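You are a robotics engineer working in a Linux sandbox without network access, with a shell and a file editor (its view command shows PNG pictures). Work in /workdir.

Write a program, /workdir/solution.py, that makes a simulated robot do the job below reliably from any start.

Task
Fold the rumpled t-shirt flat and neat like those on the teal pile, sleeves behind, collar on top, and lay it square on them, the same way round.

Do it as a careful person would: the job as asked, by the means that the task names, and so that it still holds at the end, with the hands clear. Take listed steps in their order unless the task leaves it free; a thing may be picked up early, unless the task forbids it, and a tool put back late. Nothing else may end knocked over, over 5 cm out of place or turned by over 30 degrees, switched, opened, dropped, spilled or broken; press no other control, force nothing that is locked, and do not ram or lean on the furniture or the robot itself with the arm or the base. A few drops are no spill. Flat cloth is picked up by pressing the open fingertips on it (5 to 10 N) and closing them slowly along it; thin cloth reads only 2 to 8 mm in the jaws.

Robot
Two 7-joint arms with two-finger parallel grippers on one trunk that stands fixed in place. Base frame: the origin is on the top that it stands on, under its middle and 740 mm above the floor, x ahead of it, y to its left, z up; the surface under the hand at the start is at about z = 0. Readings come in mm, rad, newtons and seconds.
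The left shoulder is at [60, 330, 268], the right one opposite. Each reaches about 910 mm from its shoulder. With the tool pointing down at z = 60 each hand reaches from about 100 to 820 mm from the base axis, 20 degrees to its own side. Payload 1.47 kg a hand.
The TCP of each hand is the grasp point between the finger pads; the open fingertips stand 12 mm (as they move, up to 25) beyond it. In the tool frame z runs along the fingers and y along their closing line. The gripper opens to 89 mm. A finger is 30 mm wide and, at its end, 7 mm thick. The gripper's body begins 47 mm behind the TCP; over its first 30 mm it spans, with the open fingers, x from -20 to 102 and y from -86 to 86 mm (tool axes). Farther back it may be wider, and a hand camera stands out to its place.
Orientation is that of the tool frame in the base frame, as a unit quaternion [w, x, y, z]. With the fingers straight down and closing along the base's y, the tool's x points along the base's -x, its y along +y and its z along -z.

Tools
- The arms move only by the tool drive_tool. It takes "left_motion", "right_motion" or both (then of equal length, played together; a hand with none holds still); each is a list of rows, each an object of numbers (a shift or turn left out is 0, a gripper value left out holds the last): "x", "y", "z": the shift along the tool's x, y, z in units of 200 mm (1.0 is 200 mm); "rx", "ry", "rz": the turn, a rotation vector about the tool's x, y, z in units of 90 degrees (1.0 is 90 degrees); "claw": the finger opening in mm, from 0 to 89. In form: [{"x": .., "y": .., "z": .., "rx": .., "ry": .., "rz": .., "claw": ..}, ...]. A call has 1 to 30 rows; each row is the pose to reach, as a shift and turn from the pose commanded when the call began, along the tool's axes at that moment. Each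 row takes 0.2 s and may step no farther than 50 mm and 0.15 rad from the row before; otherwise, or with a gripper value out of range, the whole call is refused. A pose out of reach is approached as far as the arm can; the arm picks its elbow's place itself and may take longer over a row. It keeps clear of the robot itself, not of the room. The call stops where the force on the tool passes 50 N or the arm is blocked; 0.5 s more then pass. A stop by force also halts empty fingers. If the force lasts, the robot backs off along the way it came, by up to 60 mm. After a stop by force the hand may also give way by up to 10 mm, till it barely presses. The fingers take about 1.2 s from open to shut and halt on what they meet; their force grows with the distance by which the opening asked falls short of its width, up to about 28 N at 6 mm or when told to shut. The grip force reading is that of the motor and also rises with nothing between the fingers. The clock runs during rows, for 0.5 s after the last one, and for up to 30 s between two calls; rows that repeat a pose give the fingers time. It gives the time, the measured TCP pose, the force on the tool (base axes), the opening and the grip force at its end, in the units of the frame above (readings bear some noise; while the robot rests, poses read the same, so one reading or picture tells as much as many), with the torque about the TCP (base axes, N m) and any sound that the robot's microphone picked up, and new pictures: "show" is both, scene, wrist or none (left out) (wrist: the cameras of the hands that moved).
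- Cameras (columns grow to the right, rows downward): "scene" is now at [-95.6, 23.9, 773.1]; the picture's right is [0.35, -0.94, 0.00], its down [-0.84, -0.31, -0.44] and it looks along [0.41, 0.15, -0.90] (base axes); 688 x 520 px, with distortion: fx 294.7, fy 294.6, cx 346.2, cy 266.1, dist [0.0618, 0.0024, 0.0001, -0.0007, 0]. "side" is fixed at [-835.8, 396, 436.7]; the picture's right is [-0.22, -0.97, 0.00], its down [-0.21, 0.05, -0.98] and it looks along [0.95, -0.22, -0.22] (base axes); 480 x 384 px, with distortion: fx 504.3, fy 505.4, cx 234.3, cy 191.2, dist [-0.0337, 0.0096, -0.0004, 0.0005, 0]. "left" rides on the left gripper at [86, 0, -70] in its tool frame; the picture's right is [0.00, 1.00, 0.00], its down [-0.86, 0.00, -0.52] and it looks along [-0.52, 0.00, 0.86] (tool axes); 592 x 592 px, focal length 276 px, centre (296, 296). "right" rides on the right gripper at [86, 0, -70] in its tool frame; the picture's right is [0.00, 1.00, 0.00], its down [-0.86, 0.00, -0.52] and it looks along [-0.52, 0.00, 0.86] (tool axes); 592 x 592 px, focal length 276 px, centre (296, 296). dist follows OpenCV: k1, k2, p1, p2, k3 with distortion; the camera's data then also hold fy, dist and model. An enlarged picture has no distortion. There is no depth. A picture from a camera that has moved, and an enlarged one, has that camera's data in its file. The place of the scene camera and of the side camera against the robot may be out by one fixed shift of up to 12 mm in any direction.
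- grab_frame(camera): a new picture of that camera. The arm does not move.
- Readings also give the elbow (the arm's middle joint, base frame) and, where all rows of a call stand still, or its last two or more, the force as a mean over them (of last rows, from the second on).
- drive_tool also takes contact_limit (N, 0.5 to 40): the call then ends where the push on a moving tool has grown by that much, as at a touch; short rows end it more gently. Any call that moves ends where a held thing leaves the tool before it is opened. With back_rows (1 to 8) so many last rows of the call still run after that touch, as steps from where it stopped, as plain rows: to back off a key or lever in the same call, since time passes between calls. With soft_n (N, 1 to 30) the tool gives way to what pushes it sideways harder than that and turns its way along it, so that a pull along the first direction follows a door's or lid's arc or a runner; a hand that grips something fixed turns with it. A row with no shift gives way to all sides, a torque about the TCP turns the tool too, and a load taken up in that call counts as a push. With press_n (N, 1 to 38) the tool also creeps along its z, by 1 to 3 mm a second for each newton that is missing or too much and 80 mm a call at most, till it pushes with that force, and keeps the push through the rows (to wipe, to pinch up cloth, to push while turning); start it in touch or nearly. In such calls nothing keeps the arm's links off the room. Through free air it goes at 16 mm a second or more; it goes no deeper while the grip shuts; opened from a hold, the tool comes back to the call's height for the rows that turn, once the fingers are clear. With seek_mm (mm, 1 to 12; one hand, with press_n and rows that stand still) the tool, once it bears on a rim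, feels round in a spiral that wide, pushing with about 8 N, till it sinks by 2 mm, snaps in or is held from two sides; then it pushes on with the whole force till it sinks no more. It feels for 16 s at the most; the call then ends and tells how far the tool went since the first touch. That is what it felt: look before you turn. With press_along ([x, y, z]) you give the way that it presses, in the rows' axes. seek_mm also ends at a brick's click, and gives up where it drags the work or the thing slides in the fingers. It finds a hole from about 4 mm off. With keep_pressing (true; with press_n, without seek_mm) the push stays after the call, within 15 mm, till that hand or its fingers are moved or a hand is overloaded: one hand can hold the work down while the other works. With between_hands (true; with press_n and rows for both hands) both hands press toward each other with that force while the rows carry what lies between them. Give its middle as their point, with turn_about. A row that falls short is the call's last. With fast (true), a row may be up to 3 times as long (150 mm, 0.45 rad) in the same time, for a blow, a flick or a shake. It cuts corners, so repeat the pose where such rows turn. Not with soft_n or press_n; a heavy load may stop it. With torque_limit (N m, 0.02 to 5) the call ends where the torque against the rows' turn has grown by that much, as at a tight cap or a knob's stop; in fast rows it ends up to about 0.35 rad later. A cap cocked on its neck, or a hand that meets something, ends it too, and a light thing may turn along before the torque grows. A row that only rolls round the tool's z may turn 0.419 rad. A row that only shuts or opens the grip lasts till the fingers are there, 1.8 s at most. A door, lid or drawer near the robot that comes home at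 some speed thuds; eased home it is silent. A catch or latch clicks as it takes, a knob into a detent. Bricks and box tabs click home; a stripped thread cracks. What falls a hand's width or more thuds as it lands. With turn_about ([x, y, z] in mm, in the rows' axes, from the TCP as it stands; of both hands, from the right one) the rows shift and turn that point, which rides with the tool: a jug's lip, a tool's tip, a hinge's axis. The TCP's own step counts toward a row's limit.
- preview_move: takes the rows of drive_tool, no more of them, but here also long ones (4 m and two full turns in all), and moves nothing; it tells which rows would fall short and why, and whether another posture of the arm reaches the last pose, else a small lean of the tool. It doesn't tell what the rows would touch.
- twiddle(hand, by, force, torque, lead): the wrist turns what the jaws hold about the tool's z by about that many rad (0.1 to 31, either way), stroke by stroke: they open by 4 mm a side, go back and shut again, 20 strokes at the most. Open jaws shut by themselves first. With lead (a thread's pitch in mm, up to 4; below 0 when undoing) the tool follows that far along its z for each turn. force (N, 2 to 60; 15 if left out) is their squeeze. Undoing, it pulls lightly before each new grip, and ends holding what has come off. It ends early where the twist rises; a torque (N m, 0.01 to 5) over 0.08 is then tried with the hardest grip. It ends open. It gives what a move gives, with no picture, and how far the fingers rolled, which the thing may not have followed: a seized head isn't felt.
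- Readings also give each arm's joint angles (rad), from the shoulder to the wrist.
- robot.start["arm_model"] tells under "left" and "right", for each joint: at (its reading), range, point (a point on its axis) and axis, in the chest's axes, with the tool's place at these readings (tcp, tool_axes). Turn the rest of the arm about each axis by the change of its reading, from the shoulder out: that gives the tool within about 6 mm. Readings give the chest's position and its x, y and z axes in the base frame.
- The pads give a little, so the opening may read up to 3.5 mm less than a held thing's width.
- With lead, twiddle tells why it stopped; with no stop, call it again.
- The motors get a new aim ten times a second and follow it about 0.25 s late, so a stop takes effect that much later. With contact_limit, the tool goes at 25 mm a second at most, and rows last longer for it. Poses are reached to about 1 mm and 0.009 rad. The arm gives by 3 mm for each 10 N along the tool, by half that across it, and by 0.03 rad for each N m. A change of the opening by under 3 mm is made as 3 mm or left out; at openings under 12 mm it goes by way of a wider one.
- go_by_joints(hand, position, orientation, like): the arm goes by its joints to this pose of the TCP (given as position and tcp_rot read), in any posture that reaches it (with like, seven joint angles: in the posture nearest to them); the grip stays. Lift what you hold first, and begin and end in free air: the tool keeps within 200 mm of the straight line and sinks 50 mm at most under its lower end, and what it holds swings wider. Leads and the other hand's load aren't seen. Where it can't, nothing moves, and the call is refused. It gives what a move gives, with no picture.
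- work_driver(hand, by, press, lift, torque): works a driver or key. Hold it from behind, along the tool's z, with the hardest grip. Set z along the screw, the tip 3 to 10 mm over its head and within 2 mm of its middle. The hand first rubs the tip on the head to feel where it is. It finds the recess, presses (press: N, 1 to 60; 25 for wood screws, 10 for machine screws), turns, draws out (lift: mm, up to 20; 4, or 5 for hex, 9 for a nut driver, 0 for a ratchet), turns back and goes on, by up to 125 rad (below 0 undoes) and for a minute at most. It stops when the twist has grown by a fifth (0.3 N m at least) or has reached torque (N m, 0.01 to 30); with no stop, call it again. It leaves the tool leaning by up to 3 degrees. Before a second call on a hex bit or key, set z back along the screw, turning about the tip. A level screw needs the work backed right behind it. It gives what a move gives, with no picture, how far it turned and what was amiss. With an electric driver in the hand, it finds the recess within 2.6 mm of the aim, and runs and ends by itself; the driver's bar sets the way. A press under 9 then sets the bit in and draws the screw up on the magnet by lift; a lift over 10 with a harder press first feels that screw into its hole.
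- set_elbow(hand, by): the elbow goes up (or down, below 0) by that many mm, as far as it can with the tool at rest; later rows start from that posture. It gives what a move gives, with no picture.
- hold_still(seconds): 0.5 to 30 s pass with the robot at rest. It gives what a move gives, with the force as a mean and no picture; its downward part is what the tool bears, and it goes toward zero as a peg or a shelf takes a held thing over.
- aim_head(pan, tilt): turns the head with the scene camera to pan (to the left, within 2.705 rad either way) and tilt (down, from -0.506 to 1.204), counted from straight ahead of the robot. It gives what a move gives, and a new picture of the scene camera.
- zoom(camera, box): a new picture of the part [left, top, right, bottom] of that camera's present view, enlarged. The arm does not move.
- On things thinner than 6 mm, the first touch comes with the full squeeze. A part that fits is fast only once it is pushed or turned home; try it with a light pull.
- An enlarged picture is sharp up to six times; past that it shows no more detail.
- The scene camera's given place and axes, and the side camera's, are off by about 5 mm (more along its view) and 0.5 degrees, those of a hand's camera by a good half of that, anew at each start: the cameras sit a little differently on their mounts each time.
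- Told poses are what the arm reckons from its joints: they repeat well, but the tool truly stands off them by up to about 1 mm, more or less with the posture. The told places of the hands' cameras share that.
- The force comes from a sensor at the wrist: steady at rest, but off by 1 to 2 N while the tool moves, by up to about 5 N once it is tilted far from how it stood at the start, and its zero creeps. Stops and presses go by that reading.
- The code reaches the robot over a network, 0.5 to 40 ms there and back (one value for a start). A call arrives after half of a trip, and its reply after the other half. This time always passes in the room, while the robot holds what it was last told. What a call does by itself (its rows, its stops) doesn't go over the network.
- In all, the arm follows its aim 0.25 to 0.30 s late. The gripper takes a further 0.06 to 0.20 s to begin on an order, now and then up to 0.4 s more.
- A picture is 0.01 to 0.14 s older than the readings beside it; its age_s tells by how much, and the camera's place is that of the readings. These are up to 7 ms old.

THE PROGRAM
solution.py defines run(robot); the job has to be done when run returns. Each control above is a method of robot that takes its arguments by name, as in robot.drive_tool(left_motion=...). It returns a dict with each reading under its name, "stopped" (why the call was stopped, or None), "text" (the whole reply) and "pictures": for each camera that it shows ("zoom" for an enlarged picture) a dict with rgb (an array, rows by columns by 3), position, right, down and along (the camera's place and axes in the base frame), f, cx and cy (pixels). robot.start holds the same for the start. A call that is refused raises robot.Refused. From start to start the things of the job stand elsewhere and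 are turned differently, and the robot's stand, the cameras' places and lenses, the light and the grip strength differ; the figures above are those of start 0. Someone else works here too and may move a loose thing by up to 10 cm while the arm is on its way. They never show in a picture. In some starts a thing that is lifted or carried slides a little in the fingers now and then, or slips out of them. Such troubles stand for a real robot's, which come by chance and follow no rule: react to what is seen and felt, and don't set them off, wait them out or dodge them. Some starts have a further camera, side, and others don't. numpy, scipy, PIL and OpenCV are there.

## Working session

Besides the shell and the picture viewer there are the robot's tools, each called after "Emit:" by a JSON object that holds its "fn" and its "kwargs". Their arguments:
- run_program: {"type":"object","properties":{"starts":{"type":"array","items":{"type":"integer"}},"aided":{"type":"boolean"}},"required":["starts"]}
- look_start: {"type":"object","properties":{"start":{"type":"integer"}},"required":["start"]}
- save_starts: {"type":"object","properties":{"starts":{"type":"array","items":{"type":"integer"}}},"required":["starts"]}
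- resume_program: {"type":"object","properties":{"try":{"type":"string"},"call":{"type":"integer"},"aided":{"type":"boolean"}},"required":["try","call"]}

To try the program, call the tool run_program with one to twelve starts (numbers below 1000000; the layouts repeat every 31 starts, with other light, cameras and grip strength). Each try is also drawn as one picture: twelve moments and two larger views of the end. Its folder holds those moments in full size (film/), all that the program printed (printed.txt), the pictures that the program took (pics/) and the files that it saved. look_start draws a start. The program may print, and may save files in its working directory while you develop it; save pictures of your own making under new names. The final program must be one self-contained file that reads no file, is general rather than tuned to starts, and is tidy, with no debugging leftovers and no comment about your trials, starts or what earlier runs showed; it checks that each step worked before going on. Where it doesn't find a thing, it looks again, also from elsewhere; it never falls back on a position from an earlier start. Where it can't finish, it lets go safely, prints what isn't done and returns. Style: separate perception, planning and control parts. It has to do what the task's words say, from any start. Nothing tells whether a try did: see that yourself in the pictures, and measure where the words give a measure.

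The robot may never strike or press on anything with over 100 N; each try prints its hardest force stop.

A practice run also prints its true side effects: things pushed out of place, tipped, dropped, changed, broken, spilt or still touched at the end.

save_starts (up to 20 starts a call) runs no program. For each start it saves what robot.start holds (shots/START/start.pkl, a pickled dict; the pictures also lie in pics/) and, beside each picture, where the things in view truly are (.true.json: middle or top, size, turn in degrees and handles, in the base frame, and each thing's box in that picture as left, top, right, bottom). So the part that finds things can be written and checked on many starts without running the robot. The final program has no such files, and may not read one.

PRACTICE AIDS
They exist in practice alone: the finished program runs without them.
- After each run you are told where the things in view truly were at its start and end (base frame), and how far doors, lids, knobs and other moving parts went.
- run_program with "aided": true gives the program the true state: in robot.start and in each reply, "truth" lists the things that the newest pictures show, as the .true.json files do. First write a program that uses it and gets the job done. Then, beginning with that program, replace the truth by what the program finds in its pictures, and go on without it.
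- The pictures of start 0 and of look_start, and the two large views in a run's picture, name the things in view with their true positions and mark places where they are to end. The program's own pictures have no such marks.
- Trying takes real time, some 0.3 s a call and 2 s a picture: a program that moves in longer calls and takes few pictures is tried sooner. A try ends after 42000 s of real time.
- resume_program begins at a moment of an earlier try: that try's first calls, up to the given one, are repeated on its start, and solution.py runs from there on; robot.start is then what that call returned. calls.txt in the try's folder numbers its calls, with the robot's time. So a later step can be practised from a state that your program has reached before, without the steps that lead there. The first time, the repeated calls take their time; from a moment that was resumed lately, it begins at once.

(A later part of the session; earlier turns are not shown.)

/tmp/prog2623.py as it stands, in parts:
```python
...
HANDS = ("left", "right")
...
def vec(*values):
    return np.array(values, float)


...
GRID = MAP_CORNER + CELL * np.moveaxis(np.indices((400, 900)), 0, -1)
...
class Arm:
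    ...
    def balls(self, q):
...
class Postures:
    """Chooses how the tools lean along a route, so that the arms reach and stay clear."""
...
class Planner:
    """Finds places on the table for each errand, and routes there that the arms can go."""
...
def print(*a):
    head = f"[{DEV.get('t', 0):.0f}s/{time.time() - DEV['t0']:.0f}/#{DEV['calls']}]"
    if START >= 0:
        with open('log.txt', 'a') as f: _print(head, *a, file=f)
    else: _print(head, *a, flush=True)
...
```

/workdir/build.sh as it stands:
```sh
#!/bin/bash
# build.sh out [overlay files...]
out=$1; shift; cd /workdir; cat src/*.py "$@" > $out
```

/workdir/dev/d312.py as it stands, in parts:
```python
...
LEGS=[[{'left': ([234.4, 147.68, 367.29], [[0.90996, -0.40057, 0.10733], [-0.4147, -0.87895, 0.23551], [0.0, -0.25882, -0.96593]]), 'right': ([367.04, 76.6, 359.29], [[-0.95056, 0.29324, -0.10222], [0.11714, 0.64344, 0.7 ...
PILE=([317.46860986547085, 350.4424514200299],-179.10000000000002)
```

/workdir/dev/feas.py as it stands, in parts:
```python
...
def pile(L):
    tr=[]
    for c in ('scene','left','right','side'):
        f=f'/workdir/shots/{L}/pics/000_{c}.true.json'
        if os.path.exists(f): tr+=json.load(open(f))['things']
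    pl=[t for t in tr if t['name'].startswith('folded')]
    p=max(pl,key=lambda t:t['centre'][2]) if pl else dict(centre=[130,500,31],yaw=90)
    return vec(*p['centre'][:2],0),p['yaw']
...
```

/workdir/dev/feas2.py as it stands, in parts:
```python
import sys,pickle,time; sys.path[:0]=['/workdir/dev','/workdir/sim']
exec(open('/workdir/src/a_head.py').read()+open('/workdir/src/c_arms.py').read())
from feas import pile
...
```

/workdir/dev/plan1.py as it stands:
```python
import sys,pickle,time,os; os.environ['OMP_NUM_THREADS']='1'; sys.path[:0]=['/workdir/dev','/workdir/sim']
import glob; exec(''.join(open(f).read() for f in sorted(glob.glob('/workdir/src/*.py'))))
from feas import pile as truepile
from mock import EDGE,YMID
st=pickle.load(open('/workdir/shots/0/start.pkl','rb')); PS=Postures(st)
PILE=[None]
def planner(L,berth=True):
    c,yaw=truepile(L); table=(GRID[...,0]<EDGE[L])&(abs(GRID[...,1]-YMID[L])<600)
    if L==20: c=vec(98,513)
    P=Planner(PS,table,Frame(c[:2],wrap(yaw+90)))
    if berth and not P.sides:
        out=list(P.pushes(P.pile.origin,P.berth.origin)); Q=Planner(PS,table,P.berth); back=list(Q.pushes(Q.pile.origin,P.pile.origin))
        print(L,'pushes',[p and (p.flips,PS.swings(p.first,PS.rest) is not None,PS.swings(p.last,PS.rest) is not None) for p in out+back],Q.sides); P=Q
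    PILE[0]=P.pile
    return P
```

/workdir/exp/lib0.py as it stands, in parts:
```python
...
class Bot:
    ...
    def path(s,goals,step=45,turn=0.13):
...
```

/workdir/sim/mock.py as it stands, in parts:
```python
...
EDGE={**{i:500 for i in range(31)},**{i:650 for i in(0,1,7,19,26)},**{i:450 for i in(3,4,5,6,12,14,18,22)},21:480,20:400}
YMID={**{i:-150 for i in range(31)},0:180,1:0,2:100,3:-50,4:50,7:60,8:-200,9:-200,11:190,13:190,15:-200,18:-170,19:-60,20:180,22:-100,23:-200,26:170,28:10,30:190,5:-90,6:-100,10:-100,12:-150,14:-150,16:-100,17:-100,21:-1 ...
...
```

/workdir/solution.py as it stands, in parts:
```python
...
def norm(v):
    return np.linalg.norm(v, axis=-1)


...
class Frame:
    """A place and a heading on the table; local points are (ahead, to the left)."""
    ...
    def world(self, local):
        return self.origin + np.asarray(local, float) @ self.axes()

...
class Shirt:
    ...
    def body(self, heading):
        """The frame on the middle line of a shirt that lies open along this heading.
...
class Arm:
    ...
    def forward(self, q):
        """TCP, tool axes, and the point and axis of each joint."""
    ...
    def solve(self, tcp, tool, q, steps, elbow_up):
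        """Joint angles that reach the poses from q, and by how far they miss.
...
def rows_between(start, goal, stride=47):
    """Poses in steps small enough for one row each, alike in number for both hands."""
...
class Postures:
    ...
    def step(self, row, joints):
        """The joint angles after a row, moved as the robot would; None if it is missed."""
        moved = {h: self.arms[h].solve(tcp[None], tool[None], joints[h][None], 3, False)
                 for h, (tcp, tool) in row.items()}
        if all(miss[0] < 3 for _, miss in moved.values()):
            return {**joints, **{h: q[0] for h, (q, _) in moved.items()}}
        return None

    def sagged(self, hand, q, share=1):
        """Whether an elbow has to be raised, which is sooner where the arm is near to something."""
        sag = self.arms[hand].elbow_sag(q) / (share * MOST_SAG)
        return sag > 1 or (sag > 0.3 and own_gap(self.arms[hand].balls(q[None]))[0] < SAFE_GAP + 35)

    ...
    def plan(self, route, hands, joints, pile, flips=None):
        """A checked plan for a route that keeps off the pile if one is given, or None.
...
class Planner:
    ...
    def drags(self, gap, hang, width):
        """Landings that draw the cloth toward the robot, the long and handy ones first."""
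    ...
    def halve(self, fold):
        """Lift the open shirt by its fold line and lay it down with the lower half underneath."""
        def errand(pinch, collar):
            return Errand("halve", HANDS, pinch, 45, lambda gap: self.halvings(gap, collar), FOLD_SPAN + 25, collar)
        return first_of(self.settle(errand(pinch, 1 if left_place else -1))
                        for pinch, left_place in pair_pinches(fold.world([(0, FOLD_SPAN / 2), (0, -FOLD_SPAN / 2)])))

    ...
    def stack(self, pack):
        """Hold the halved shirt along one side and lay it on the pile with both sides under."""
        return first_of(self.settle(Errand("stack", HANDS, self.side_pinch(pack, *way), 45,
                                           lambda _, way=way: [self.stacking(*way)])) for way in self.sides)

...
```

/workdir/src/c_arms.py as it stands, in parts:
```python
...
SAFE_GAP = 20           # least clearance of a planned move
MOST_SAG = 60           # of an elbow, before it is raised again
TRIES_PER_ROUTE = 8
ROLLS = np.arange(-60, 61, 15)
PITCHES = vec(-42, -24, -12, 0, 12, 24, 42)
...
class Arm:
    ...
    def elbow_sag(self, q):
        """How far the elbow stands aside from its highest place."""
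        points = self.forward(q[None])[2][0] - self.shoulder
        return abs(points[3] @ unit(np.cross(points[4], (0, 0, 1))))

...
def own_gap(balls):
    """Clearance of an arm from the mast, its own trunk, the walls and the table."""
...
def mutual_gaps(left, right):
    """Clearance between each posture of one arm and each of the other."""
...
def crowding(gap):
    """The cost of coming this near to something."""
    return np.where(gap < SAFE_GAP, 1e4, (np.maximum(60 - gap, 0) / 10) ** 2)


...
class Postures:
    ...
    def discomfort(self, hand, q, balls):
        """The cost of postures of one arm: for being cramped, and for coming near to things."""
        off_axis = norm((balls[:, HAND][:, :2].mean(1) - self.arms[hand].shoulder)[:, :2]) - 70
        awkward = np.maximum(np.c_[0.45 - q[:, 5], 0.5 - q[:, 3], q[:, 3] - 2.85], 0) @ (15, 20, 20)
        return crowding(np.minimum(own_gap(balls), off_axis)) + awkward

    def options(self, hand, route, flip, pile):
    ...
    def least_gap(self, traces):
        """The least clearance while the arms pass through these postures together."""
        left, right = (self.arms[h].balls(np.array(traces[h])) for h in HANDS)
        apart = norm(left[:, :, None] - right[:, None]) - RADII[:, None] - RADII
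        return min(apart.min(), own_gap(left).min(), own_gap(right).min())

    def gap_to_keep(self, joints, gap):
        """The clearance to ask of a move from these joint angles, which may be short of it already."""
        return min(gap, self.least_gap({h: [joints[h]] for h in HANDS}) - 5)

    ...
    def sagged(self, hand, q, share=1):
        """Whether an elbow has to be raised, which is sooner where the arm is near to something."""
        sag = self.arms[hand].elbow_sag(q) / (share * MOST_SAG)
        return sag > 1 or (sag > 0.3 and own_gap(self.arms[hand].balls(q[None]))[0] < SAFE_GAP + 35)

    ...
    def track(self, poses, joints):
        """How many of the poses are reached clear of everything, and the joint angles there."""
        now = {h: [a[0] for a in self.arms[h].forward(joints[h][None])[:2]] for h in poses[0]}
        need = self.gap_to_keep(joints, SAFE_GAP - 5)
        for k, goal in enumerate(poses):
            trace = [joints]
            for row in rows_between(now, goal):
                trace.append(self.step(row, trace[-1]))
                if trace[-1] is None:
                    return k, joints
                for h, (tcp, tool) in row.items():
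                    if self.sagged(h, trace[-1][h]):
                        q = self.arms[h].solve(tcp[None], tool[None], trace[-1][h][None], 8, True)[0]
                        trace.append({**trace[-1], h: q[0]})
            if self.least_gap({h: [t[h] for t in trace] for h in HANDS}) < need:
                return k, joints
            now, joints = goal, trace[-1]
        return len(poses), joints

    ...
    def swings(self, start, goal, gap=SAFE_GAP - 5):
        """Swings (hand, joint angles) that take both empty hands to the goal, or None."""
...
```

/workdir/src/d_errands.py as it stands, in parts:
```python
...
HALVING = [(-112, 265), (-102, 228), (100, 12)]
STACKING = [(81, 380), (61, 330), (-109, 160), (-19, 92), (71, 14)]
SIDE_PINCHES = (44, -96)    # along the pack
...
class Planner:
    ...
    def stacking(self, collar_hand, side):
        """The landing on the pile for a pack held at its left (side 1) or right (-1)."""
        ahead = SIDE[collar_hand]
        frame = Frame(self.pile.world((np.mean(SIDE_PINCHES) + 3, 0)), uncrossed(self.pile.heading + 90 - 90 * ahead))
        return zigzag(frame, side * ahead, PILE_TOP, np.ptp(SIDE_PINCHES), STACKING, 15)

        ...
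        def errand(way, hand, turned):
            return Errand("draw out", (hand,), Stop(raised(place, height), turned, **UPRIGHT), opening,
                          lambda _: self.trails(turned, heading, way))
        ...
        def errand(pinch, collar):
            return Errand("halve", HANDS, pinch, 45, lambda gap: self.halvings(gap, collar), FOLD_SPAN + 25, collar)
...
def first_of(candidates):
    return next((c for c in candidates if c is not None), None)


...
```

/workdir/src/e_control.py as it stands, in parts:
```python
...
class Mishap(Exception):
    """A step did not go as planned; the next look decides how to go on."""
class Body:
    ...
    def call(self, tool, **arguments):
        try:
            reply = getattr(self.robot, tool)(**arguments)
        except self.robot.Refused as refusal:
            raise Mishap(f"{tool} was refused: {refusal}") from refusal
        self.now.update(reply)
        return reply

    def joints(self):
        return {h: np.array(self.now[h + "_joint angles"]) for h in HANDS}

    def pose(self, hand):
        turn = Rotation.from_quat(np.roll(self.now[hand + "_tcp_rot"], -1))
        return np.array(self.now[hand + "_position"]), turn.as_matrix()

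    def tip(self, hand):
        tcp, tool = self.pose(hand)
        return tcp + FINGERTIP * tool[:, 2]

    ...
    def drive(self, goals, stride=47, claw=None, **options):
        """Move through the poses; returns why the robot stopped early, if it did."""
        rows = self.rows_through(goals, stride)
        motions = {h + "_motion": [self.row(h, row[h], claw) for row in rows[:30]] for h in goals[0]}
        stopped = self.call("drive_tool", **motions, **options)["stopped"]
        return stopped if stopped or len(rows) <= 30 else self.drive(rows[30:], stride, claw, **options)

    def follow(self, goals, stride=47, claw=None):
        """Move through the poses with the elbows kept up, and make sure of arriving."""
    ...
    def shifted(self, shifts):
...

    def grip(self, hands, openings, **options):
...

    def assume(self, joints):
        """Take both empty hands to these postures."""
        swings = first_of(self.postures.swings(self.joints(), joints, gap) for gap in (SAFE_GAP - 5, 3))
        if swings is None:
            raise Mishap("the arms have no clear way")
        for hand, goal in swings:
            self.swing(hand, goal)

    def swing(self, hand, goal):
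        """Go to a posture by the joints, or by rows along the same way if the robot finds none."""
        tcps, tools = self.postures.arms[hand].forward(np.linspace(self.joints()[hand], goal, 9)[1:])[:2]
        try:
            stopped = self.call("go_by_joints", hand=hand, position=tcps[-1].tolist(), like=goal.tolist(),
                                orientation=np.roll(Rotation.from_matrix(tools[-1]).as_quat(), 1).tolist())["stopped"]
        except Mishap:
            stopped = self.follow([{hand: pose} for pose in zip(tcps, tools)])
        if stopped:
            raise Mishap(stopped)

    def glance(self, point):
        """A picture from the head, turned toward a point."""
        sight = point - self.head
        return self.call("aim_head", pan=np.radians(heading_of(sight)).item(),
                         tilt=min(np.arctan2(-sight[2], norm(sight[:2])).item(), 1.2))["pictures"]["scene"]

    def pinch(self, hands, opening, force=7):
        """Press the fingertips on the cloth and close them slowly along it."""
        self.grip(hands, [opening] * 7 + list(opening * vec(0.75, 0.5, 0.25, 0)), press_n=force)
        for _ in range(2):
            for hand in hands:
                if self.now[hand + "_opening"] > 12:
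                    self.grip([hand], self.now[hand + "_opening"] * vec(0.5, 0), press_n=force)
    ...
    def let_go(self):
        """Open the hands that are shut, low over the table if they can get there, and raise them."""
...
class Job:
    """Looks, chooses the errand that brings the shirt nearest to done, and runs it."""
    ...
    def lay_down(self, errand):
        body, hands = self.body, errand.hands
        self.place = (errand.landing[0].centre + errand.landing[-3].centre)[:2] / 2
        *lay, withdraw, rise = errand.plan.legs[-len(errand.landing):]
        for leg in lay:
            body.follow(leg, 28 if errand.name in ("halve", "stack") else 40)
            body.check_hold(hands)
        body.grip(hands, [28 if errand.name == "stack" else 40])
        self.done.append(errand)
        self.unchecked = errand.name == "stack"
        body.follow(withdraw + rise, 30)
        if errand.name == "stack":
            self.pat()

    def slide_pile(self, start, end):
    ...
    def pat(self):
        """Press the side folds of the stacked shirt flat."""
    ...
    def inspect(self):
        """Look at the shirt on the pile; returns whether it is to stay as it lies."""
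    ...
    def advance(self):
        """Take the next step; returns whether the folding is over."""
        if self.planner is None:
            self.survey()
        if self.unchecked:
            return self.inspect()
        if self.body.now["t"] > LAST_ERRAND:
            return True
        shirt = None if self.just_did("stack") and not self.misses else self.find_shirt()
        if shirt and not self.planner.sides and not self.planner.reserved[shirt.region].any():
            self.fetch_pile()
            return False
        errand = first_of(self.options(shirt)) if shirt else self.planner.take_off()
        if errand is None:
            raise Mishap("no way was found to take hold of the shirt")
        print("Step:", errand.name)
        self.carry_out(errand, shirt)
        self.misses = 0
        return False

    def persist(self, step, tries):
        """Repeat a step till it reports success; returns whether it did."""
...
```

```bash
cd /workdir; ./build.sh solution.py; cat > dev/bend.py <<'E'
"""bend.py layouts... : least wrist bend along the plans of the usual errands"""
import sys; sys.path.insert(0,'/workdir/dev'); from plan1 import *
def bend(plan):
    if plan is None: return 'NONE'
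    j=plan.first; least=9; now={h:[a[0] for a in PS.arms[h].forward(j[h][None])[:2]] for h in plan.flips}; gap=99; n=0
    for goal in sum(plan.legs,[]):
        for row in rows_between(now,goal):
            j=PS.step(row,j)
            for h,(tcp,tool) in row.items():
                least=min(least,j[h][5])
                if PS.sagged(h,j[h]): j={**j,h:PS.arms[h].solve(tcp[None],tool[None],j[h][None],8,True)[0][0]}; n+=1
                least=min(least,j[h][5])
        now=goal
    return f'{least:.2f}/{n}'
def mid(e): return Frame((e.landing[0].centre[:2]*100+e.landing[-3].centre[:2]*112)/212,e.landing[0].heading+90*e.collar)
if __name__=='__main__':
  for L in map(int,sys.argv[1:]):
    t=time.time(); P=planner(L); out=[]
    if not P.sides: print(L,'no sides',flush=True); continue
    l=next(P.drags(275,412,390),None); site=Frame(l[2].centre[:2],l[2].heading)
    for c in(-1,1):
        fold=Frame(site.world((0,-165 if c<0 else -190)),site.heading+90*c)
        e=P.halve(fold); s=e and P.stack(mid(e))
        out.append(f"halve {e and mid(e).origin.round()} {e and round(e.landing[0].heading)} {bend(e and e.plan)} stack {bend(s and s.plan)}")
    print(L,P.pile.origin.round(),round(P.pile.heading),len(P.sides),' | '.join(out),f'{time.time()-t:.0f}s',flush=True)
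E
nohup python dev/bend.py 2 0 4 6 8 10 12 14 16 18 20 22 24 26 28 30 > /tmp/b0.txt 2>&1 &
nohup python dev/bend.py 13 1 3 5 7 9 11 15 17 19 21 23 25 27 29 > /tmp/b1.txt 2>&1 &
sleep 570; cat /tmp/b0.txt /tmp/b1.txt
```

```text
2 [318. 348.] -180 2 halve [330. -10.] 75 0.45/3 stack -0.55/8 | halve [330.  10.] 90 0.47/2 stack 0.38/15 66s
0 [239. -53.] 6 3 halve [330. 304.] 90 0.43/3 stack 0.68/5 | halve [330. 304.] 90 0.44/1 stack 0.25/12 20s
4 [285. 296.] 174 2 halve [311. -49.] 105 0.42/2 stack -0.79/13 | halve [330. -49.] 90 0.46/1 stack 0.55/7 57s
6 [206. 101.] -159 2 halve [ 292. -147.] 15 0.43/5 stack 0.28/7 | halve [ 330. -226.] 90 0.43/0 stack 0.63/0 68s
8 [229.  81.] 155 4 halve [ 330. -226.] 45 0.43/4 stack -0.07/17 | halve [ 330. -304.] 90 0.44/1 stack 0.38/3 28s
10 [185. 136.] -177 2 halve [ 330. -186.] 75 0.43/3 stack 0.51/18 | halve [ 330. -206.] 90 0.43/0 stack 0.64/1 24s
12 [249. 135.] 152 4 halve [ 292. -245.] 120 0.35/1 stack 0.67/8 | halve [ 330. -245.] 90 0.43/0 stack 0.39/2 55s
14 [226.  59.] 159 4 halve [ 311. -206.] 0 0.43/6 stack 0.29/9 | halve [ 330. -324.] 90 0.44/0 stack 0.41/4 51s
16 [259. 118.] -150 3 halve [ 330. -128.] 30 0.42/4 stack 0.22/2 | halve [ 330. -226.] 90 0.43/0 stack 0.63/0 22s
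18 [231. 139.] 164 3 halve [ 311. -147.] 0 0.40/7 stack 0.29/8 | halve [ 330. -226.] 90 0.43/0 stack 0.46/1 118s
13 [264. 410.] -162 1 halve [330.  10.] 90 0.45/2 stack 0.11/10 | halve [330.  10.] 90 0.47/2 stack 0.30/1 19s
1 [ 290. -231.] 2 2 halve [330. 108.] 90 0.43/2 stack 0.39/1 | halve [330. 108.] 90 0.44/0 stack 0.35/11 20s
3 [270. 149.] -172 3 halve [ 292. -167.] 75 0.43/6 stack 0.56/12 | halve [ 330. -186.] 90 0.43/0 stack 0.61/1 68s
5 [205. 143.] 167 2 halve [ 311. -128.] 0 0.39/6 stack 0.29/8 | halve [ 330. -226.] 90 0.43/0 stack 0.63/2 75s
7 [ 268. -238.] 19 2 halve [330. 128.] 90 0.46/3 stack 0.38/4 | halve [330. 128.] 90 0.56/0 stack 0.33/12 19s
9 [202.  82.] 174 3 halve [ 368. -265.] 90 0.43/1 stack 0.27/10 | halve [ 330. -265.] 90 0.43/0 stack 0.58/4 45s
11 pushes [({'left': 0}, True, True), ({'left': 0}, True, True), ({'left': 0}, True, True), ({'left': 0}, True, True)] [('right', 1)]
11 [280. 390.] 174 1 halve [330.  10.] 30 0.45/3 stack 0.15/2 | halve [330.  10.] 90 0.47/2 stack 0.13/0 88s
15 [229.  46.] -156 4 halve [ 330. -285.] 90 0.43/2 stack 0.48/3 | halve [ 330. -285.] 90 0.44/0 stack 0.58/5 25s
17 [283. 148.] 158 4 halve [ 330. -206.] 60 0.43/4 stack 0.48/12 | halve [ 330. -226.] 90 0.43/0 stack 0.45/1 36s
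```

```bash
cd /workdir; sleep 330; tail -n +11 /tmp/b0.txt; tail -n +11 /tmp/b1.txt; pgrep -f bend.py
```

```text
20 pushes [({'left': 0}, True, True), ({'left': 0}, True, True), ({'left': 0}, True, True), ({'left': 0}, True, True)] [('right', 1)]
20 [280. 390.] -180 1 halve None None NONE stack NONE | halve [292.  10.] 90 0.47/3 stack 0.32/1 101s
22 [285. 154.] 178 3 halve [ 292. -167.] 75 0.43/6 stack 0.56/14 | halve [ 330. -186.] 90 0.43/0 stack 0.61/1 90s
24 [205. 105.] 170 3 halve [ 349. -265.] 90 0.43/2 stack 0.23/9 | halve [ 330. -245.] 90 0.43/0 stack 0.49/2 48s
26 [ 242. -106.] 5 2 halve [330. 245.] 75 0.43/1 stack NONE | halve [330. 245.] 90 0.43/0 stack 0.27/17 26s
28 [328. 222.] 179 2 halve [ 330. -108.] 90 0.43/2 stack 0.44/12 | halve [ 330. -108.] 90 0.44/0 stack 0.48/2 19s
30 pushes [({'left': 0}, True, True), ({'left': 0}, True, True)] [('right', 1)]
30 [329. 390.] -149 1 halve [330. -10.] 90 0.45/2 stack 0.17/8 | halve [330. -10.] 90 0.47/1 stack 0.29/1 25s
19 [ 275. -250.] 6 2 halve [330. 108.] 90 0.43/2 stack 0.48/1 | halve [330.  69.] 150 0.44/5 stack 0.22/3 345s
21 [225. 112.] -177 2 halve [ 349. -245.] 90 0.43/2 stack 0.35/10 | halve [ 330. -226.] 90 0.43/0 stack 0.56/1 51s
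23 [226.  33.] 176 3 halve [ 330. -226.] 15 0.43/5 stack 0.29/13 | halve [ 330. -304.] 90 0.44/0 stack 0.44/4 75s
3423
```

```bash
cd /workdir; pkill -f bend.py; python - <<'E'
import sys; sys.path.insert(0,'dev'); from sub import sub
sub('src/c_arms.py',[
("TRIES_PER_ROUTE = 8\n","LEAST_BEND = 0.15       # of a wrist, which may flip over once it is straight\nTRIES_PER_ROUTE = 8\n"),
("        return crowding(np.minimum(own_gap(balls), off_axis)) + awkward\n","        return crowding(np.minimum(own_gap(balls), off_axis)) + awkward + 1e4 * (q[:, 5] < LEAST_BEND)\n"),
("""        need = self.gap_to_keep(joints, SAFE_GAP - 5)
        for k, goal""","""        need = self.gap_to_keep(joints, SAFE_GAP - 5)
        bend = min(LEAST_BEND, *(abs(joints[h][5]) - 0.05 for h in now))
        for k, goal"""),
("""            if self.least_gap({h: [t[h] for t in trace] for h in HANDS}) < need:
                return k, joints
""","""            if (self.least_gap({h: [t[h] for t in trace] for h in HANDS}) < need
                    or any(abs(t[h][5]) < bend for t in trace for h in goal)):
                return k, joints
"""),
])
E
nohup python dev/bend.py 2 4 8 30 20 26 > /tmp/b0.txt 2>&1 &
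nohup python dev/bend.py 13 11 16 0 24 28 6 > /tmp/b1.txt 2>&1 &
sleep 420; cat /tmp/b0.txt /tmp/b1.txt
```

```text
13 [264. 410.] -162 1 halve [330. -29.] 90 0.42/2 stack NONE | halve [330.  10.] 90 0.47/2 stack 0.30/1 42s
11 pushes [({'left': 0}, True, True), ({'left': 0}, True, True), ({'left': 0}, True, True), ({'left': 0}, True, True)] [('right', 1)]
11 [280. 390.] 174 1 halve [330.  10.] 30 0.45/3 stack 0.15/2 | halve [330.  10.] 90 0.47/2 stack 0.22/0 101s
16 [259. 118.] -150 3 halve [ 330. -128.] 30 0.42/4 stack 0.22/2 | halve [ 330. -226.] 90 0.43/0 stack 0.63/0 22s
0 [239. -53.] 6 3 halve [330. 304.] 90 0.43/3 stack 0.68/5 | halve [330. 304.] 90 0.44/1 stack 0.25/12 22s
24 [205. 105.] 170 3 halve [ 349. -265.] 90 0.43/2 stack 0.23/9 | halve [ 330. -245.] 90 0.43/0 stack 0.49/2 39s
28 [328. 222.] 179 2 halve [ 330. -108.] 90 0.43/2 stack 0.44/12 | halve [ 330. -108.] 90 0.44/0 stack 0.48/2 23s
6 [206. 101.] -159 2 halve [ 292. -147.] 15 0.43/5 stack 0.28/7 | halve [ 330. -226.] 90 0.43/0 stack 0.63/0 86s
```

```bash
cd /workdir; pkill -f bend.py; cat /tmp/b0.txt; cat > /tmp/r4.py <<'E'
import sys; sys.path.insert(0,'/workdir/dev'); from plan1 import *
import plan1,glob
src=''.join(open(f).read() for f in sorted(glob.glob('/workdir/src/*.py')))
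lb,early,w=sys.argv[1:4]
src=src.replace('LEAST_BEND = 0.15','LEAST_BEND = '+lb).replace('(sag > 0.3 and own_gap(self.arms[hand].balls(q[None]))[0] < SAFE_GAP + 35)','(sag > 0.3 and (own_gap(self.arms[hand].balls(q[None]))[0] < SAFE_GAP + 35 or q[5] < '+early+'))').replace('@ (15, 20, 20)','@ ('+w+', 20, 20)')
exec(src); PS=Postures(st)
exec(open('/workdir/dev/bend.py').read().split('\n',2)[2].split('if __name__')[0])
for L,p,k in [(2,(317.5,350.4,-179.1),(322,11,1.3)),(2,(318,348,-180),(330,-10,-15)),(4,(285,296,174),(311,-49,15)),(8,(229,81,155),(330,-226,-45)),(13,(264,410,-162),(330,10,0)),(30,(329,390,-149),(330,-10,0)),(11,(280,390,174),(330,10,-60))]:
    P=Planner(PS,(GRID[...,0]<EDGE[L])&(abs(GRID[...,1]-YMID[L])<600),Frame(vec(*p[:2]),p[2])); t=time.time(); out=[]
    rng=np.random.default_rng(0)
    for i in range(4):
        d=rng.normal(0,1,3)*(8,8,3)*(i>0); s=P.stack(Frame(vec(*k[:2])+d[:2],k[2]+d[2])); out.append(bend(s and s.plan))
    print(sys.argv[1:],L,out,round(time.time()-t),flush=True)
E
( (python /tmp/r4.py -9 -9 15; python /tmp/r4.py -9 0.5 15 ) > /tmp/a.txt 2>&1 & (python /tmp/r4.py -9 0.5 45; python /tmp/r4.py 0.15 0.5 45) > /tmp/b.txt 2>&1; wait); cat /tmp/a.txt /tmp/b.txt
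```

```text
['-9', '-9', '15'] 2 ['-0.49/14', '-0.49/11', '-0.49/10', '-0.49/9'] 19
['-9', '-9', '15'] 2 ['-0.55/8', '-0.55/9', '0.02/8', '-0.55/8'] 30
['-9', '-9', '15'] 4 ['-0.79/11', '-0.79/11', '-0.79/10', 'NONE'] 38
['-9', '-9', '15'] 8 ['-0.07/17', '-0.05/17', '-0.06/11', '0.02/16'] 25
['-9', '-9', '15'] 13 ['0.11/10', '0.11/7', '-0.10/10', '-0.02/6'] 12
['-9', '-9', '15'] 30 ['0.17/8', '0.04/9', '0.02/8', '0.13/8'] 11
['-9', '-9', '15'] 11 ['0.15/2', '0.14/2', '0.15/2', '0.13/2'] 8
['-9', '0.5', '15'] 2 ['-0.57/11', '-0.57/14', '-0.57/14', '-0.57/11'] 33
['-9', '0.5', '15'] 2 ['NONE', 'NONE', 'NONE', 'NONE'] 57
['-9', '0.5', '15'] 4 ['-0.77/18', '-0.77/15', '-0.77/14', 'NONE'] 39
['-9', '0.5', '15'] 8 ['-0.07/18', '-0.05/17', '-0.07/11', '0.02/16'] 19
['-9', '0.5', '15'] 13 ['0.18/11', '0.18/8', '-0.11/13', '0.21/7'] 16
['-9', '0.5', '15'] 30 ['0.17/12', '0.25/9', '0.30/9', '0.30/9'] 16
['-9', '0.5', '15'] 11 ['0.14/2', '0.14/2', '0.14/2', '0.13/2'] 9
['-9', '0.5', '45'] 2 ['-0.58/16', '-0.59/13', '-0.59/13', '-0.59/12'] 19
['-9', '0.5', '45'] 2 ['-0.57/11', '-0.57/11', '-0.57/16', '-0.57/11'] 24
['-9', '0.5', '45'] 4 ['NONE', 'NONE', 'NONE', '-0.77/14'] 60
['-9', '0.5', '45'] 8 ['-0.07/18', '0.03/16', '-0.07/11', '0.02/16'] 25
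['-9', '0.5', '45'] 13 ['-0.10/13', '0.40/11', '0.32/12', '0.40/7'] 21
['-9', '0.5', '45'] 30 ['0.25/7', '0.25/9', '0.25/8', '0.30/9'] 19
['-9', '0.5', '45'] 11 ['0.20/1', '0.20/1', '0.22/3', '0.19/2'] 12
['0.15', '0.5', '45'] 2 ['NONE', 'NONE', 'NONE', 'NONE'] 44
['0.15', '0.5', '45'] 2 ['NONE', 'NONE', 'NONE', 'NONE'] 41
['0.15', '0.5', '45'] 4 ['NONE', 'NONE', 'NONE', 'NONE'] 18
['0.15', '0.5', '45'] 8 ['NONE', 'NONE', 'NONE', 'NONE'] 14
['0.15', '0.5', '45'] 13 ['0.38/11', '0.40/11', '0.32/12', '0.40/7'] 12
['0.15', '0.5', '45'] 30 ['0.25/7', '0.25/9', '0.25/8', '0.30/9'] 11
['0.15', '0.5', '45'] 11 ['0.20/1', '0.20/1', '0.22/3', '0.19/2'] 11
```

```bash
cd /workdir; cp old/src_v10/c_arms.py src/c_arms.py; cat > /tmp/r5.py <<'E'
import sys; sys.path.insert(0,'/workdir/dev'); from plan1 import *
import plan1,glob
src=''.join(open(f).read() for f in sorted(glob.glob('/workdir/src/*.py')))
lb,a,b=sys.argv[1:4]
old='        sag = self.arms[hand].elbow_sag(q) / (share * MOST_SAG)\n'
src=src.replace(old,'        if abs(q[5]) < '+lb+': return False\n'+old).replace('sag > 0.3 and','sag > '+a+' and').replace('[0] < SAFE_GAP + 35','[0] < '+b)
exec(src); PS=Postures(st)
exec(open('/workdir/dev/bend.py').read().split('\n',2)[2].split('if __name__')[0])
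for L,p,k in [(2,(317.5,350.4,-179.1),(322,11,1.3)),(2,(318,348,-180),(330,-10,-15)),(4,(285,296,174),(311,-49,15)),(8,(229,81,155),(330,-226,-45)),(13,(264,410,-162),(330,10,0)),(30,(329,390,-149),(330,-10,0)),(11,(280,390,174),(330,10,-60))]:
    P=Planner(PS,(GRID[...,0]<EDGE[L])&(abs(GRID[...,1]-YMID[L])<600),Frame(vec(*p[:2]),p[2])); t=time.time(); out=[]
    rng=np.random.default_rng(0)
    for i in range(5):
        d=rng.normal(0,1,3)*(8,8,3)*(i>0); s=P.stack(Frame(vec(*k[:2])+d[:2],k[2]+d[2])); out.append(bend(s and s.plan))
    print(sys.argv[1:],L,out,round(time.time()-t),flush=True)
E
( (python /tmp/r5.py 0.2 0.3 55 ) > /tmp/a.txt 2>&1 & (python /tmp/r5.py 0.3 0.3 55) > /tmp/b.txt 2>&1; wait); cat /tmp/a.txt /tmp/b.txt
```

```text
['0.2', '0.3', '55'] 2 ['-0.61/4', '-0.47/8', '-0.61/8', '-0.61/7', '-0.48/8'] 19
['0.2', '0.3', '55'] 2 ['-0.52/3', '-0.49/5', '-0.54/8', '-0.53/3', '-0.53/5'] 32
['0.2', '0.3', '55'] 4 ['-0.79/11', '-0.79/11', '-0.79/10', 'NONE', 'NONE'] 33
['0.2', '0.3', '55'] 8 ['-0.07/17', '-0.05/17', '-0.06/11', '0.02/16', '-0.01/16'] 19
['0.2', '0.3', '55'] 13 ['0.13/10', '0.13/7', '0.13/9', '-0.02/5', '0.18/8'] 13
['0.2', '0.3', '55'] 30 ['0.17/8', '0.30/9', '0.28/8', '0.13/8', '0.19/8'] 13
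['0.2', '0.3', '55'] 11 ['0.15/2', '0.14/2', '0.15/2', '0.13/2', '0.17/2'] 9
['0.3', '0.3', '55'] 2 ['-0.61/4', '-0.47/7', '-0.61/8', '-0.61/7', '-0.48/7'] 21
['0.3', '0.3', '55'] 2 ['-0.52/2', '-0.49/4', '-0.61/8', '-0.53/2', '-0.53/5'] 32
['0.3', '0.3', '55'] 4 ['-0.79/11', '-0.79/11', '-0.79/10', 'NONE', 'NONE'] 32
['0.3', '0.3', '55'] 8 ['-0.07/17', '-0.05/17', '-0.06/11', '0.02/16', '-0.01/16'] 19
['0.3', '0.3', '55'] 13 ['-0.28/10', '-0.28/7', '-0.30/8', '-0.02/5', '-0.66/9'] 15
['0.3', '0.3', '55'] 30 ['-0.29/7', '0.30/9', '0.05/5', '0.13/8', '0.19/8'] 17
['0.3', '0.3', '55'] 11 ['0.15/2', '0.14/2', '0.15/2', '0.13/2', '0.17/2'] 8
```

```bash
cd /workdir; python - <<'E'
import sys; sys.path.insert(0,'dev'); from sub import sub
sub('src/c_arms.py',[
("TRIES_PER_ROUTE = 8\n","LEAST_BEND = 0.2        # a straighter wrist may flip over when its elbow is moved\nTRIES_PER_ROUTE = 8\n"),
("""        sag = self.arms[hand].elbow_sag(q) / (share * MOST_SAG)
""","""        sag = self.arms[hand].elbow_sag(q) / (share * MOST_SAG) if abs(q[5]) > LEAST_BEND else 0
"""),
])
sub('src/d_errands.py',[
("STACKING = [(81, 380), (61, 330), (-109, 160), (-19, 92), (71, 14)]","STACKING = [(85, 380), (65, 330), (-105, 160), (-15, 92), (75, 14)]"),
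("np.mean(SIDE_PINCHES) + 3, 0","np.mean(SIDE_PINCHES) + 6, 0"),
])
sub('src/e_control.py',[
('''        swings = first_of(self.postures.swings(self.joints(), joints, gap) for gap in (SAFE_GAP - 5, 3))
        if swings is None:
            raise Mishap("the arms have no clear way")
        for hand, goal in swings:
            self.swing(hand, goal)

    def swing(self, hand, goal):
        """Go to a posture by the joints, or by rows along the same way if the robot finds none."""
        tcps, tools = self.postures.arms[hand].forward(np.linspace(self.joints()[hand], goal, 9)[1:])[:2]
        try:
            stopped = self.call("go_by_joints", hand=hand, position=tcps[-1].tolist(), like=goal.tolist(),
                                orientation=np.roll(Rotation.from_matrix(tools[-1]).as_quat(), 1).tolist())["stopped"]
        except Mishap:
            stopped = self.follow([{hand: pose} for pose in zip(tcps, tools)])
        if stopped:
            raise Mishap(stopped)
''','''        swings = first_of(self.postures.swings(self.joints(), joints, gap) for gap in (SAFE_GAP - 5, 3))
        if swings is None:
            self.disentangle()
            raise Mishap("the arms had no clear way")
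        for hand, goal in swings:
            if not self.swing(hand, goal):
                tcps, tools = self.postures.arms[hand].forward(np.linspace(self.joints()[hand], goal, 9)[1:])[:2]
                self.follow([{hand: pose} for pose in zip(tcps, tools)])

    def swing(self, hand, goal):
        """Go to a posture by the joints; returns whether the robot found a way there."""
        tcp, tool = (a[0] for a in self.postures.arms[hand].forward(goal[None])[:2])
        try:
            stopped = self.call("go_by_joints", hand=hand, position=tcp.tolist(), like=goal.tolist(),
                                orientation=np.roll(Rotation.from_matrix(tool).as_quat(), 1).tolist())["stopped"]
        except Mishap:
            return False
        if stopped:
            raise Mishap(stopped)
        return True

    def disentangle(self):
        """Send a hand to its rest by any way that the robot finds; failing that, move both a little toward it."""
        rest = self.postures.rest
        ways = {h: self.postures.arms[h].forward(rest[h][None])[0][0] - self.pose(h)[0] for h in HANDS}
        if not any(self.swing(h, rest[h]) for h in HANDS if norm(ways[h]) > 20):
            for hand, way in ways.items():
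                self.drive(self.shifted({hand: way / 3}))
'''),
('''        body.follow(withdraw + rise, 30)
        if errand.name == "stack":
            self.pat()
''','''        body.follow(withdraw + rise, 30)
'''),
('''        if self.unchecked:
            return self.inspect()
''','''        if self.unchecked:
            if self.misses < 4:
                self.pat()
            return self.inspect()
'''),
])
E
cat > dev/x17.py <<'E'


# ---- experiment 17
def run(robot):
    robot.start.setdefault('pictures', {}).setdefault('scene', {'position': [-95, 0, 773]})
    job = Job(robot); PS, body = job.postures, job.body; call = body.call
    def show(tag):
        j = body.joints(); b = [PS.arms[h].balls(j[h][None]) for h in HANDS]
        print(tag, body.now['t'], *[f"{h[0]} {body.tip(h).round()} q={j[h].round(2).tolist()} sag {PS.arms[h].elbow_sag(j[h]):.0f}" for h in HANDS], f'gaps {own_gap(b[0])[0]:.0f} {own_gap(b[1])[0]:.0f} {mutual_gaps(*b)[0,0]:.0f}', flush=True)
    def logged(tool, **k):
        try: r = call(tool, **k)
        except Mishap as m: print('   ', k.get('hand'), m); raise
        show(tool + str(k.get('hand', '')))
        for l in r['text'].split('\n'):
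            if 'reach' in l: print('      ', l[:200])
        return r
    body.call = logged; show('start')
    legs = [[{h: (np.array(p[h][0]) + (-3, -4, 0), Rotation.from_matrix(p[h][1]).as_matrix()) for h in HANDS} for p in leg] for leg in LEGS]
    *lay, withdraw, rise = legs[-7:]
    job.table = (GRID[..., 0] < 500) & (abs(GRID[..., 1]) < 600); job.planner = Planner(PS, job.table, Frame(np.array(PILE[0]), PILE[1])); job.unchecked = True
    global LEAST_BEND, LAST_REFOLDING
    LAST_REFOLDING = 0; keep = LEAST_BEND
    if OLD: LEAST_BEND = -1
    try:
        for leg in lay: body.follow(leg, 28)
        body.grip(HANDS, [28]); body.follow(withdraw + rise, 30)
    except Mishap as m:
        print('MISHAP', m); body.let_go()
    LEAST_BEND = keep
    job.persist(job.advance, 6); print('faults', job.faults)
E
echo "OLD=False" > dev/x17a.py; ./build.sh solution.py dev/d312.py dev/x17.py dev/x17a.py; python -c "import solution"
```

```text
(no output)
```

Emit:
{"fn": "resume_program", "kwargs": {"try": "019_start312", "call": 151, "aided": false}}

```text
start 312: the program ran to its end; ended at 391 s after 54 calls; force stops 0; side effects: none; picture: runs/022_start312/film.png
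truly, at the start (base frame, mm): teal t-shirt middle [298.0, 14.0, 26.0], its own corners (two of the hem, then the upper outer ends) [[284.0, 27.0, 1.0], [293.0, -40.0, 1.0], [299.0, -81.0, 5.0], [266.0, 107.0, 1.0]], the middle of its top edge [253.0, -92.0, 1.0], 24% lying open; folded teal t-shirt middle [318.0, 348.0, 31.0], turned 90.0 degrees; folded teal t-shirt middle [320.0, 357.0, 10.0], turned 88.0 degrees
truly, at the end (base frame, mm): teal t-shirt middle [331.0, 352.0, 54.0], its own corners (two of the hem, then the upper outer ends) [[221.0, 319.0, 51.0], [274.0, 358.0, 43.0], [326.0, 330.0, 43.0], [293.0, 375.0, 59.0]], the middle of its top edge [225.0, 346.0, 50.0], 29% lying open; folded teal t-shirt middle [318.0, 348.0, 31.0], turned 90.0 degrees; folded teal t-shirt middle [319.0, 357.0, 10.0], turned 88.0 degrees
1
set_elbowleft 379.5 l [261. 422. 132.] q=[-0.23, -0.49, -0.26, 2.67, -0.04, 1.27, -1.95] sag 41 r [ 380. -400.  385.] q=[-0.2, -0.46, -0.01, 1.96, -0.0, 1.65, -0.21] sag 2 gaps 44 50 421
       left hand out of reach, approached as far as the arm can: row 1
drive_tool 380.7 l [261. 422.  64.] q=[-0.21, -0.32, -0.3, 2.77, -0.02, 1.0, -1.99] sag 28 r [ 380. -400.  385.] q=[-0.2, -0.46, -0.01, 1.96, -0.0, 1.65, -0.21] sag 2 gaps 88 50 437
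drive_tool 382.3 l [260. 419.  56.] q=[-0.21, -0.31, -0.3, 2.79, -0.02, 0.98, -2.0] sag 27 r [ 380. -400.  385.] q=[-0.2, -0.46, -0.01, 1.96, -0.0, 1.65, -0.21] sag 2 gaps 91 50 438
drive_tool 383.3 l [260. 421. 114.] q=[-0.22, -0.46, -0.28, 2.71, -0.04, 1.2, -1.96] sag 41 r [ 380. -400.  385.] q=[-0.2, -0.46, -0.01, 1.96, -0.0, 1.65, -0.21] sag 2 gaps 50 50 424
set_elbowleft 384.2 l [260. 421. 114.] q=[-0.22, -0.46, -0.28, 2.71, -0.04, 1.2, -1.96] sag 40 r [ 380. -400.  385.] q=[-0.2, -0.46, -0.01, 1.96, -0.0, 1.65, -0.21] sag 2 gaps 51 50 424
       left hand out of reach, approached as far as the arm can: row 1
drive_tool 385.0 l [261. 421. 143.] q=[-0.22, -0.51, -0.27, 2.66, -0.04, 1.31, -1.94] sag 45 r [ 380. -400.  385.] q=[-0.2, -0.46, -0.01, 1.96, -0.0, 1.65, -0.21] sag 2 gaps 38 50 421
set_elbowleft 385.9 l [261. 421. 143.] q=[-0.22, -0.51, -0.27, 2.66, -0.04, 1.31, -1.94] sag 45 r [ 380. -400.  385.] q=[-0.2, -0.46, -0.01, 1.96, -0.0, 1.65, -0.21] sag 2 gaps 38 50 421
       left hand out of reach, approached as far as the arm can: row 1
drive_tool 386.6 l [261. 421. 172.] q=[-0.21, -0.56, -0.26, 2.6, -0.04, 1.4, -1.92] sag 48 r [ 380. -400.  385.] q=[-0.2, -0.46, -0.01, 1.96, -0.0, 1.65, -0.21] sag 2 gaps 26 50 418
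set_elbowleft 387.5 l [261. 421. 172.] q=[-0.21, -0.56, -0.26, 2.6, -0.04, 1.4, -1.93] sag 49 r [ 380. -400.  385.] q=[-0.2, -0.46, -0.01, 1.96, -0.0, 1.65, -0.21] sag 2 gaps 26 50 418
       left hand out of reach, approached as far as the arm can: row 1
go_by_jointsleft 389.6 l [364. 377. 370.] q=[-0.23, -0.36, 0.01, 1.89, 0.07, 1.8, -2.83] sag 1 r [ 380. -400.  385.] q=[-0.2, -0.46, -0.01, 1.96, -0.0, 1.65, -0.21] sag 2 gaps 79 50 418
drive_tool 391.1 l [364. 377. 370.] q=[-0.23, -0.36, 0.01, 1.89, 0.07, 1.8, -2.83] sag 1 r [ 380. -400.  385.] q=[-0.2, -0.46, -0.01, 1.96, -0.0, 1.65, -0.21] sag 2 gaps 79 50 418
grab_frame 391.1 l [364. 377. 370.] q=[-0.23, -0.36, 0.01, 1.89, 0.07, 1.8, -2.83] sag 1 r [ 380. -400.  385.] q=[-0.2, -0.46, -0.01, 1.96, -0.0, 1.65, -0.21] sag 2 gaps 79 50 418
faults []
```

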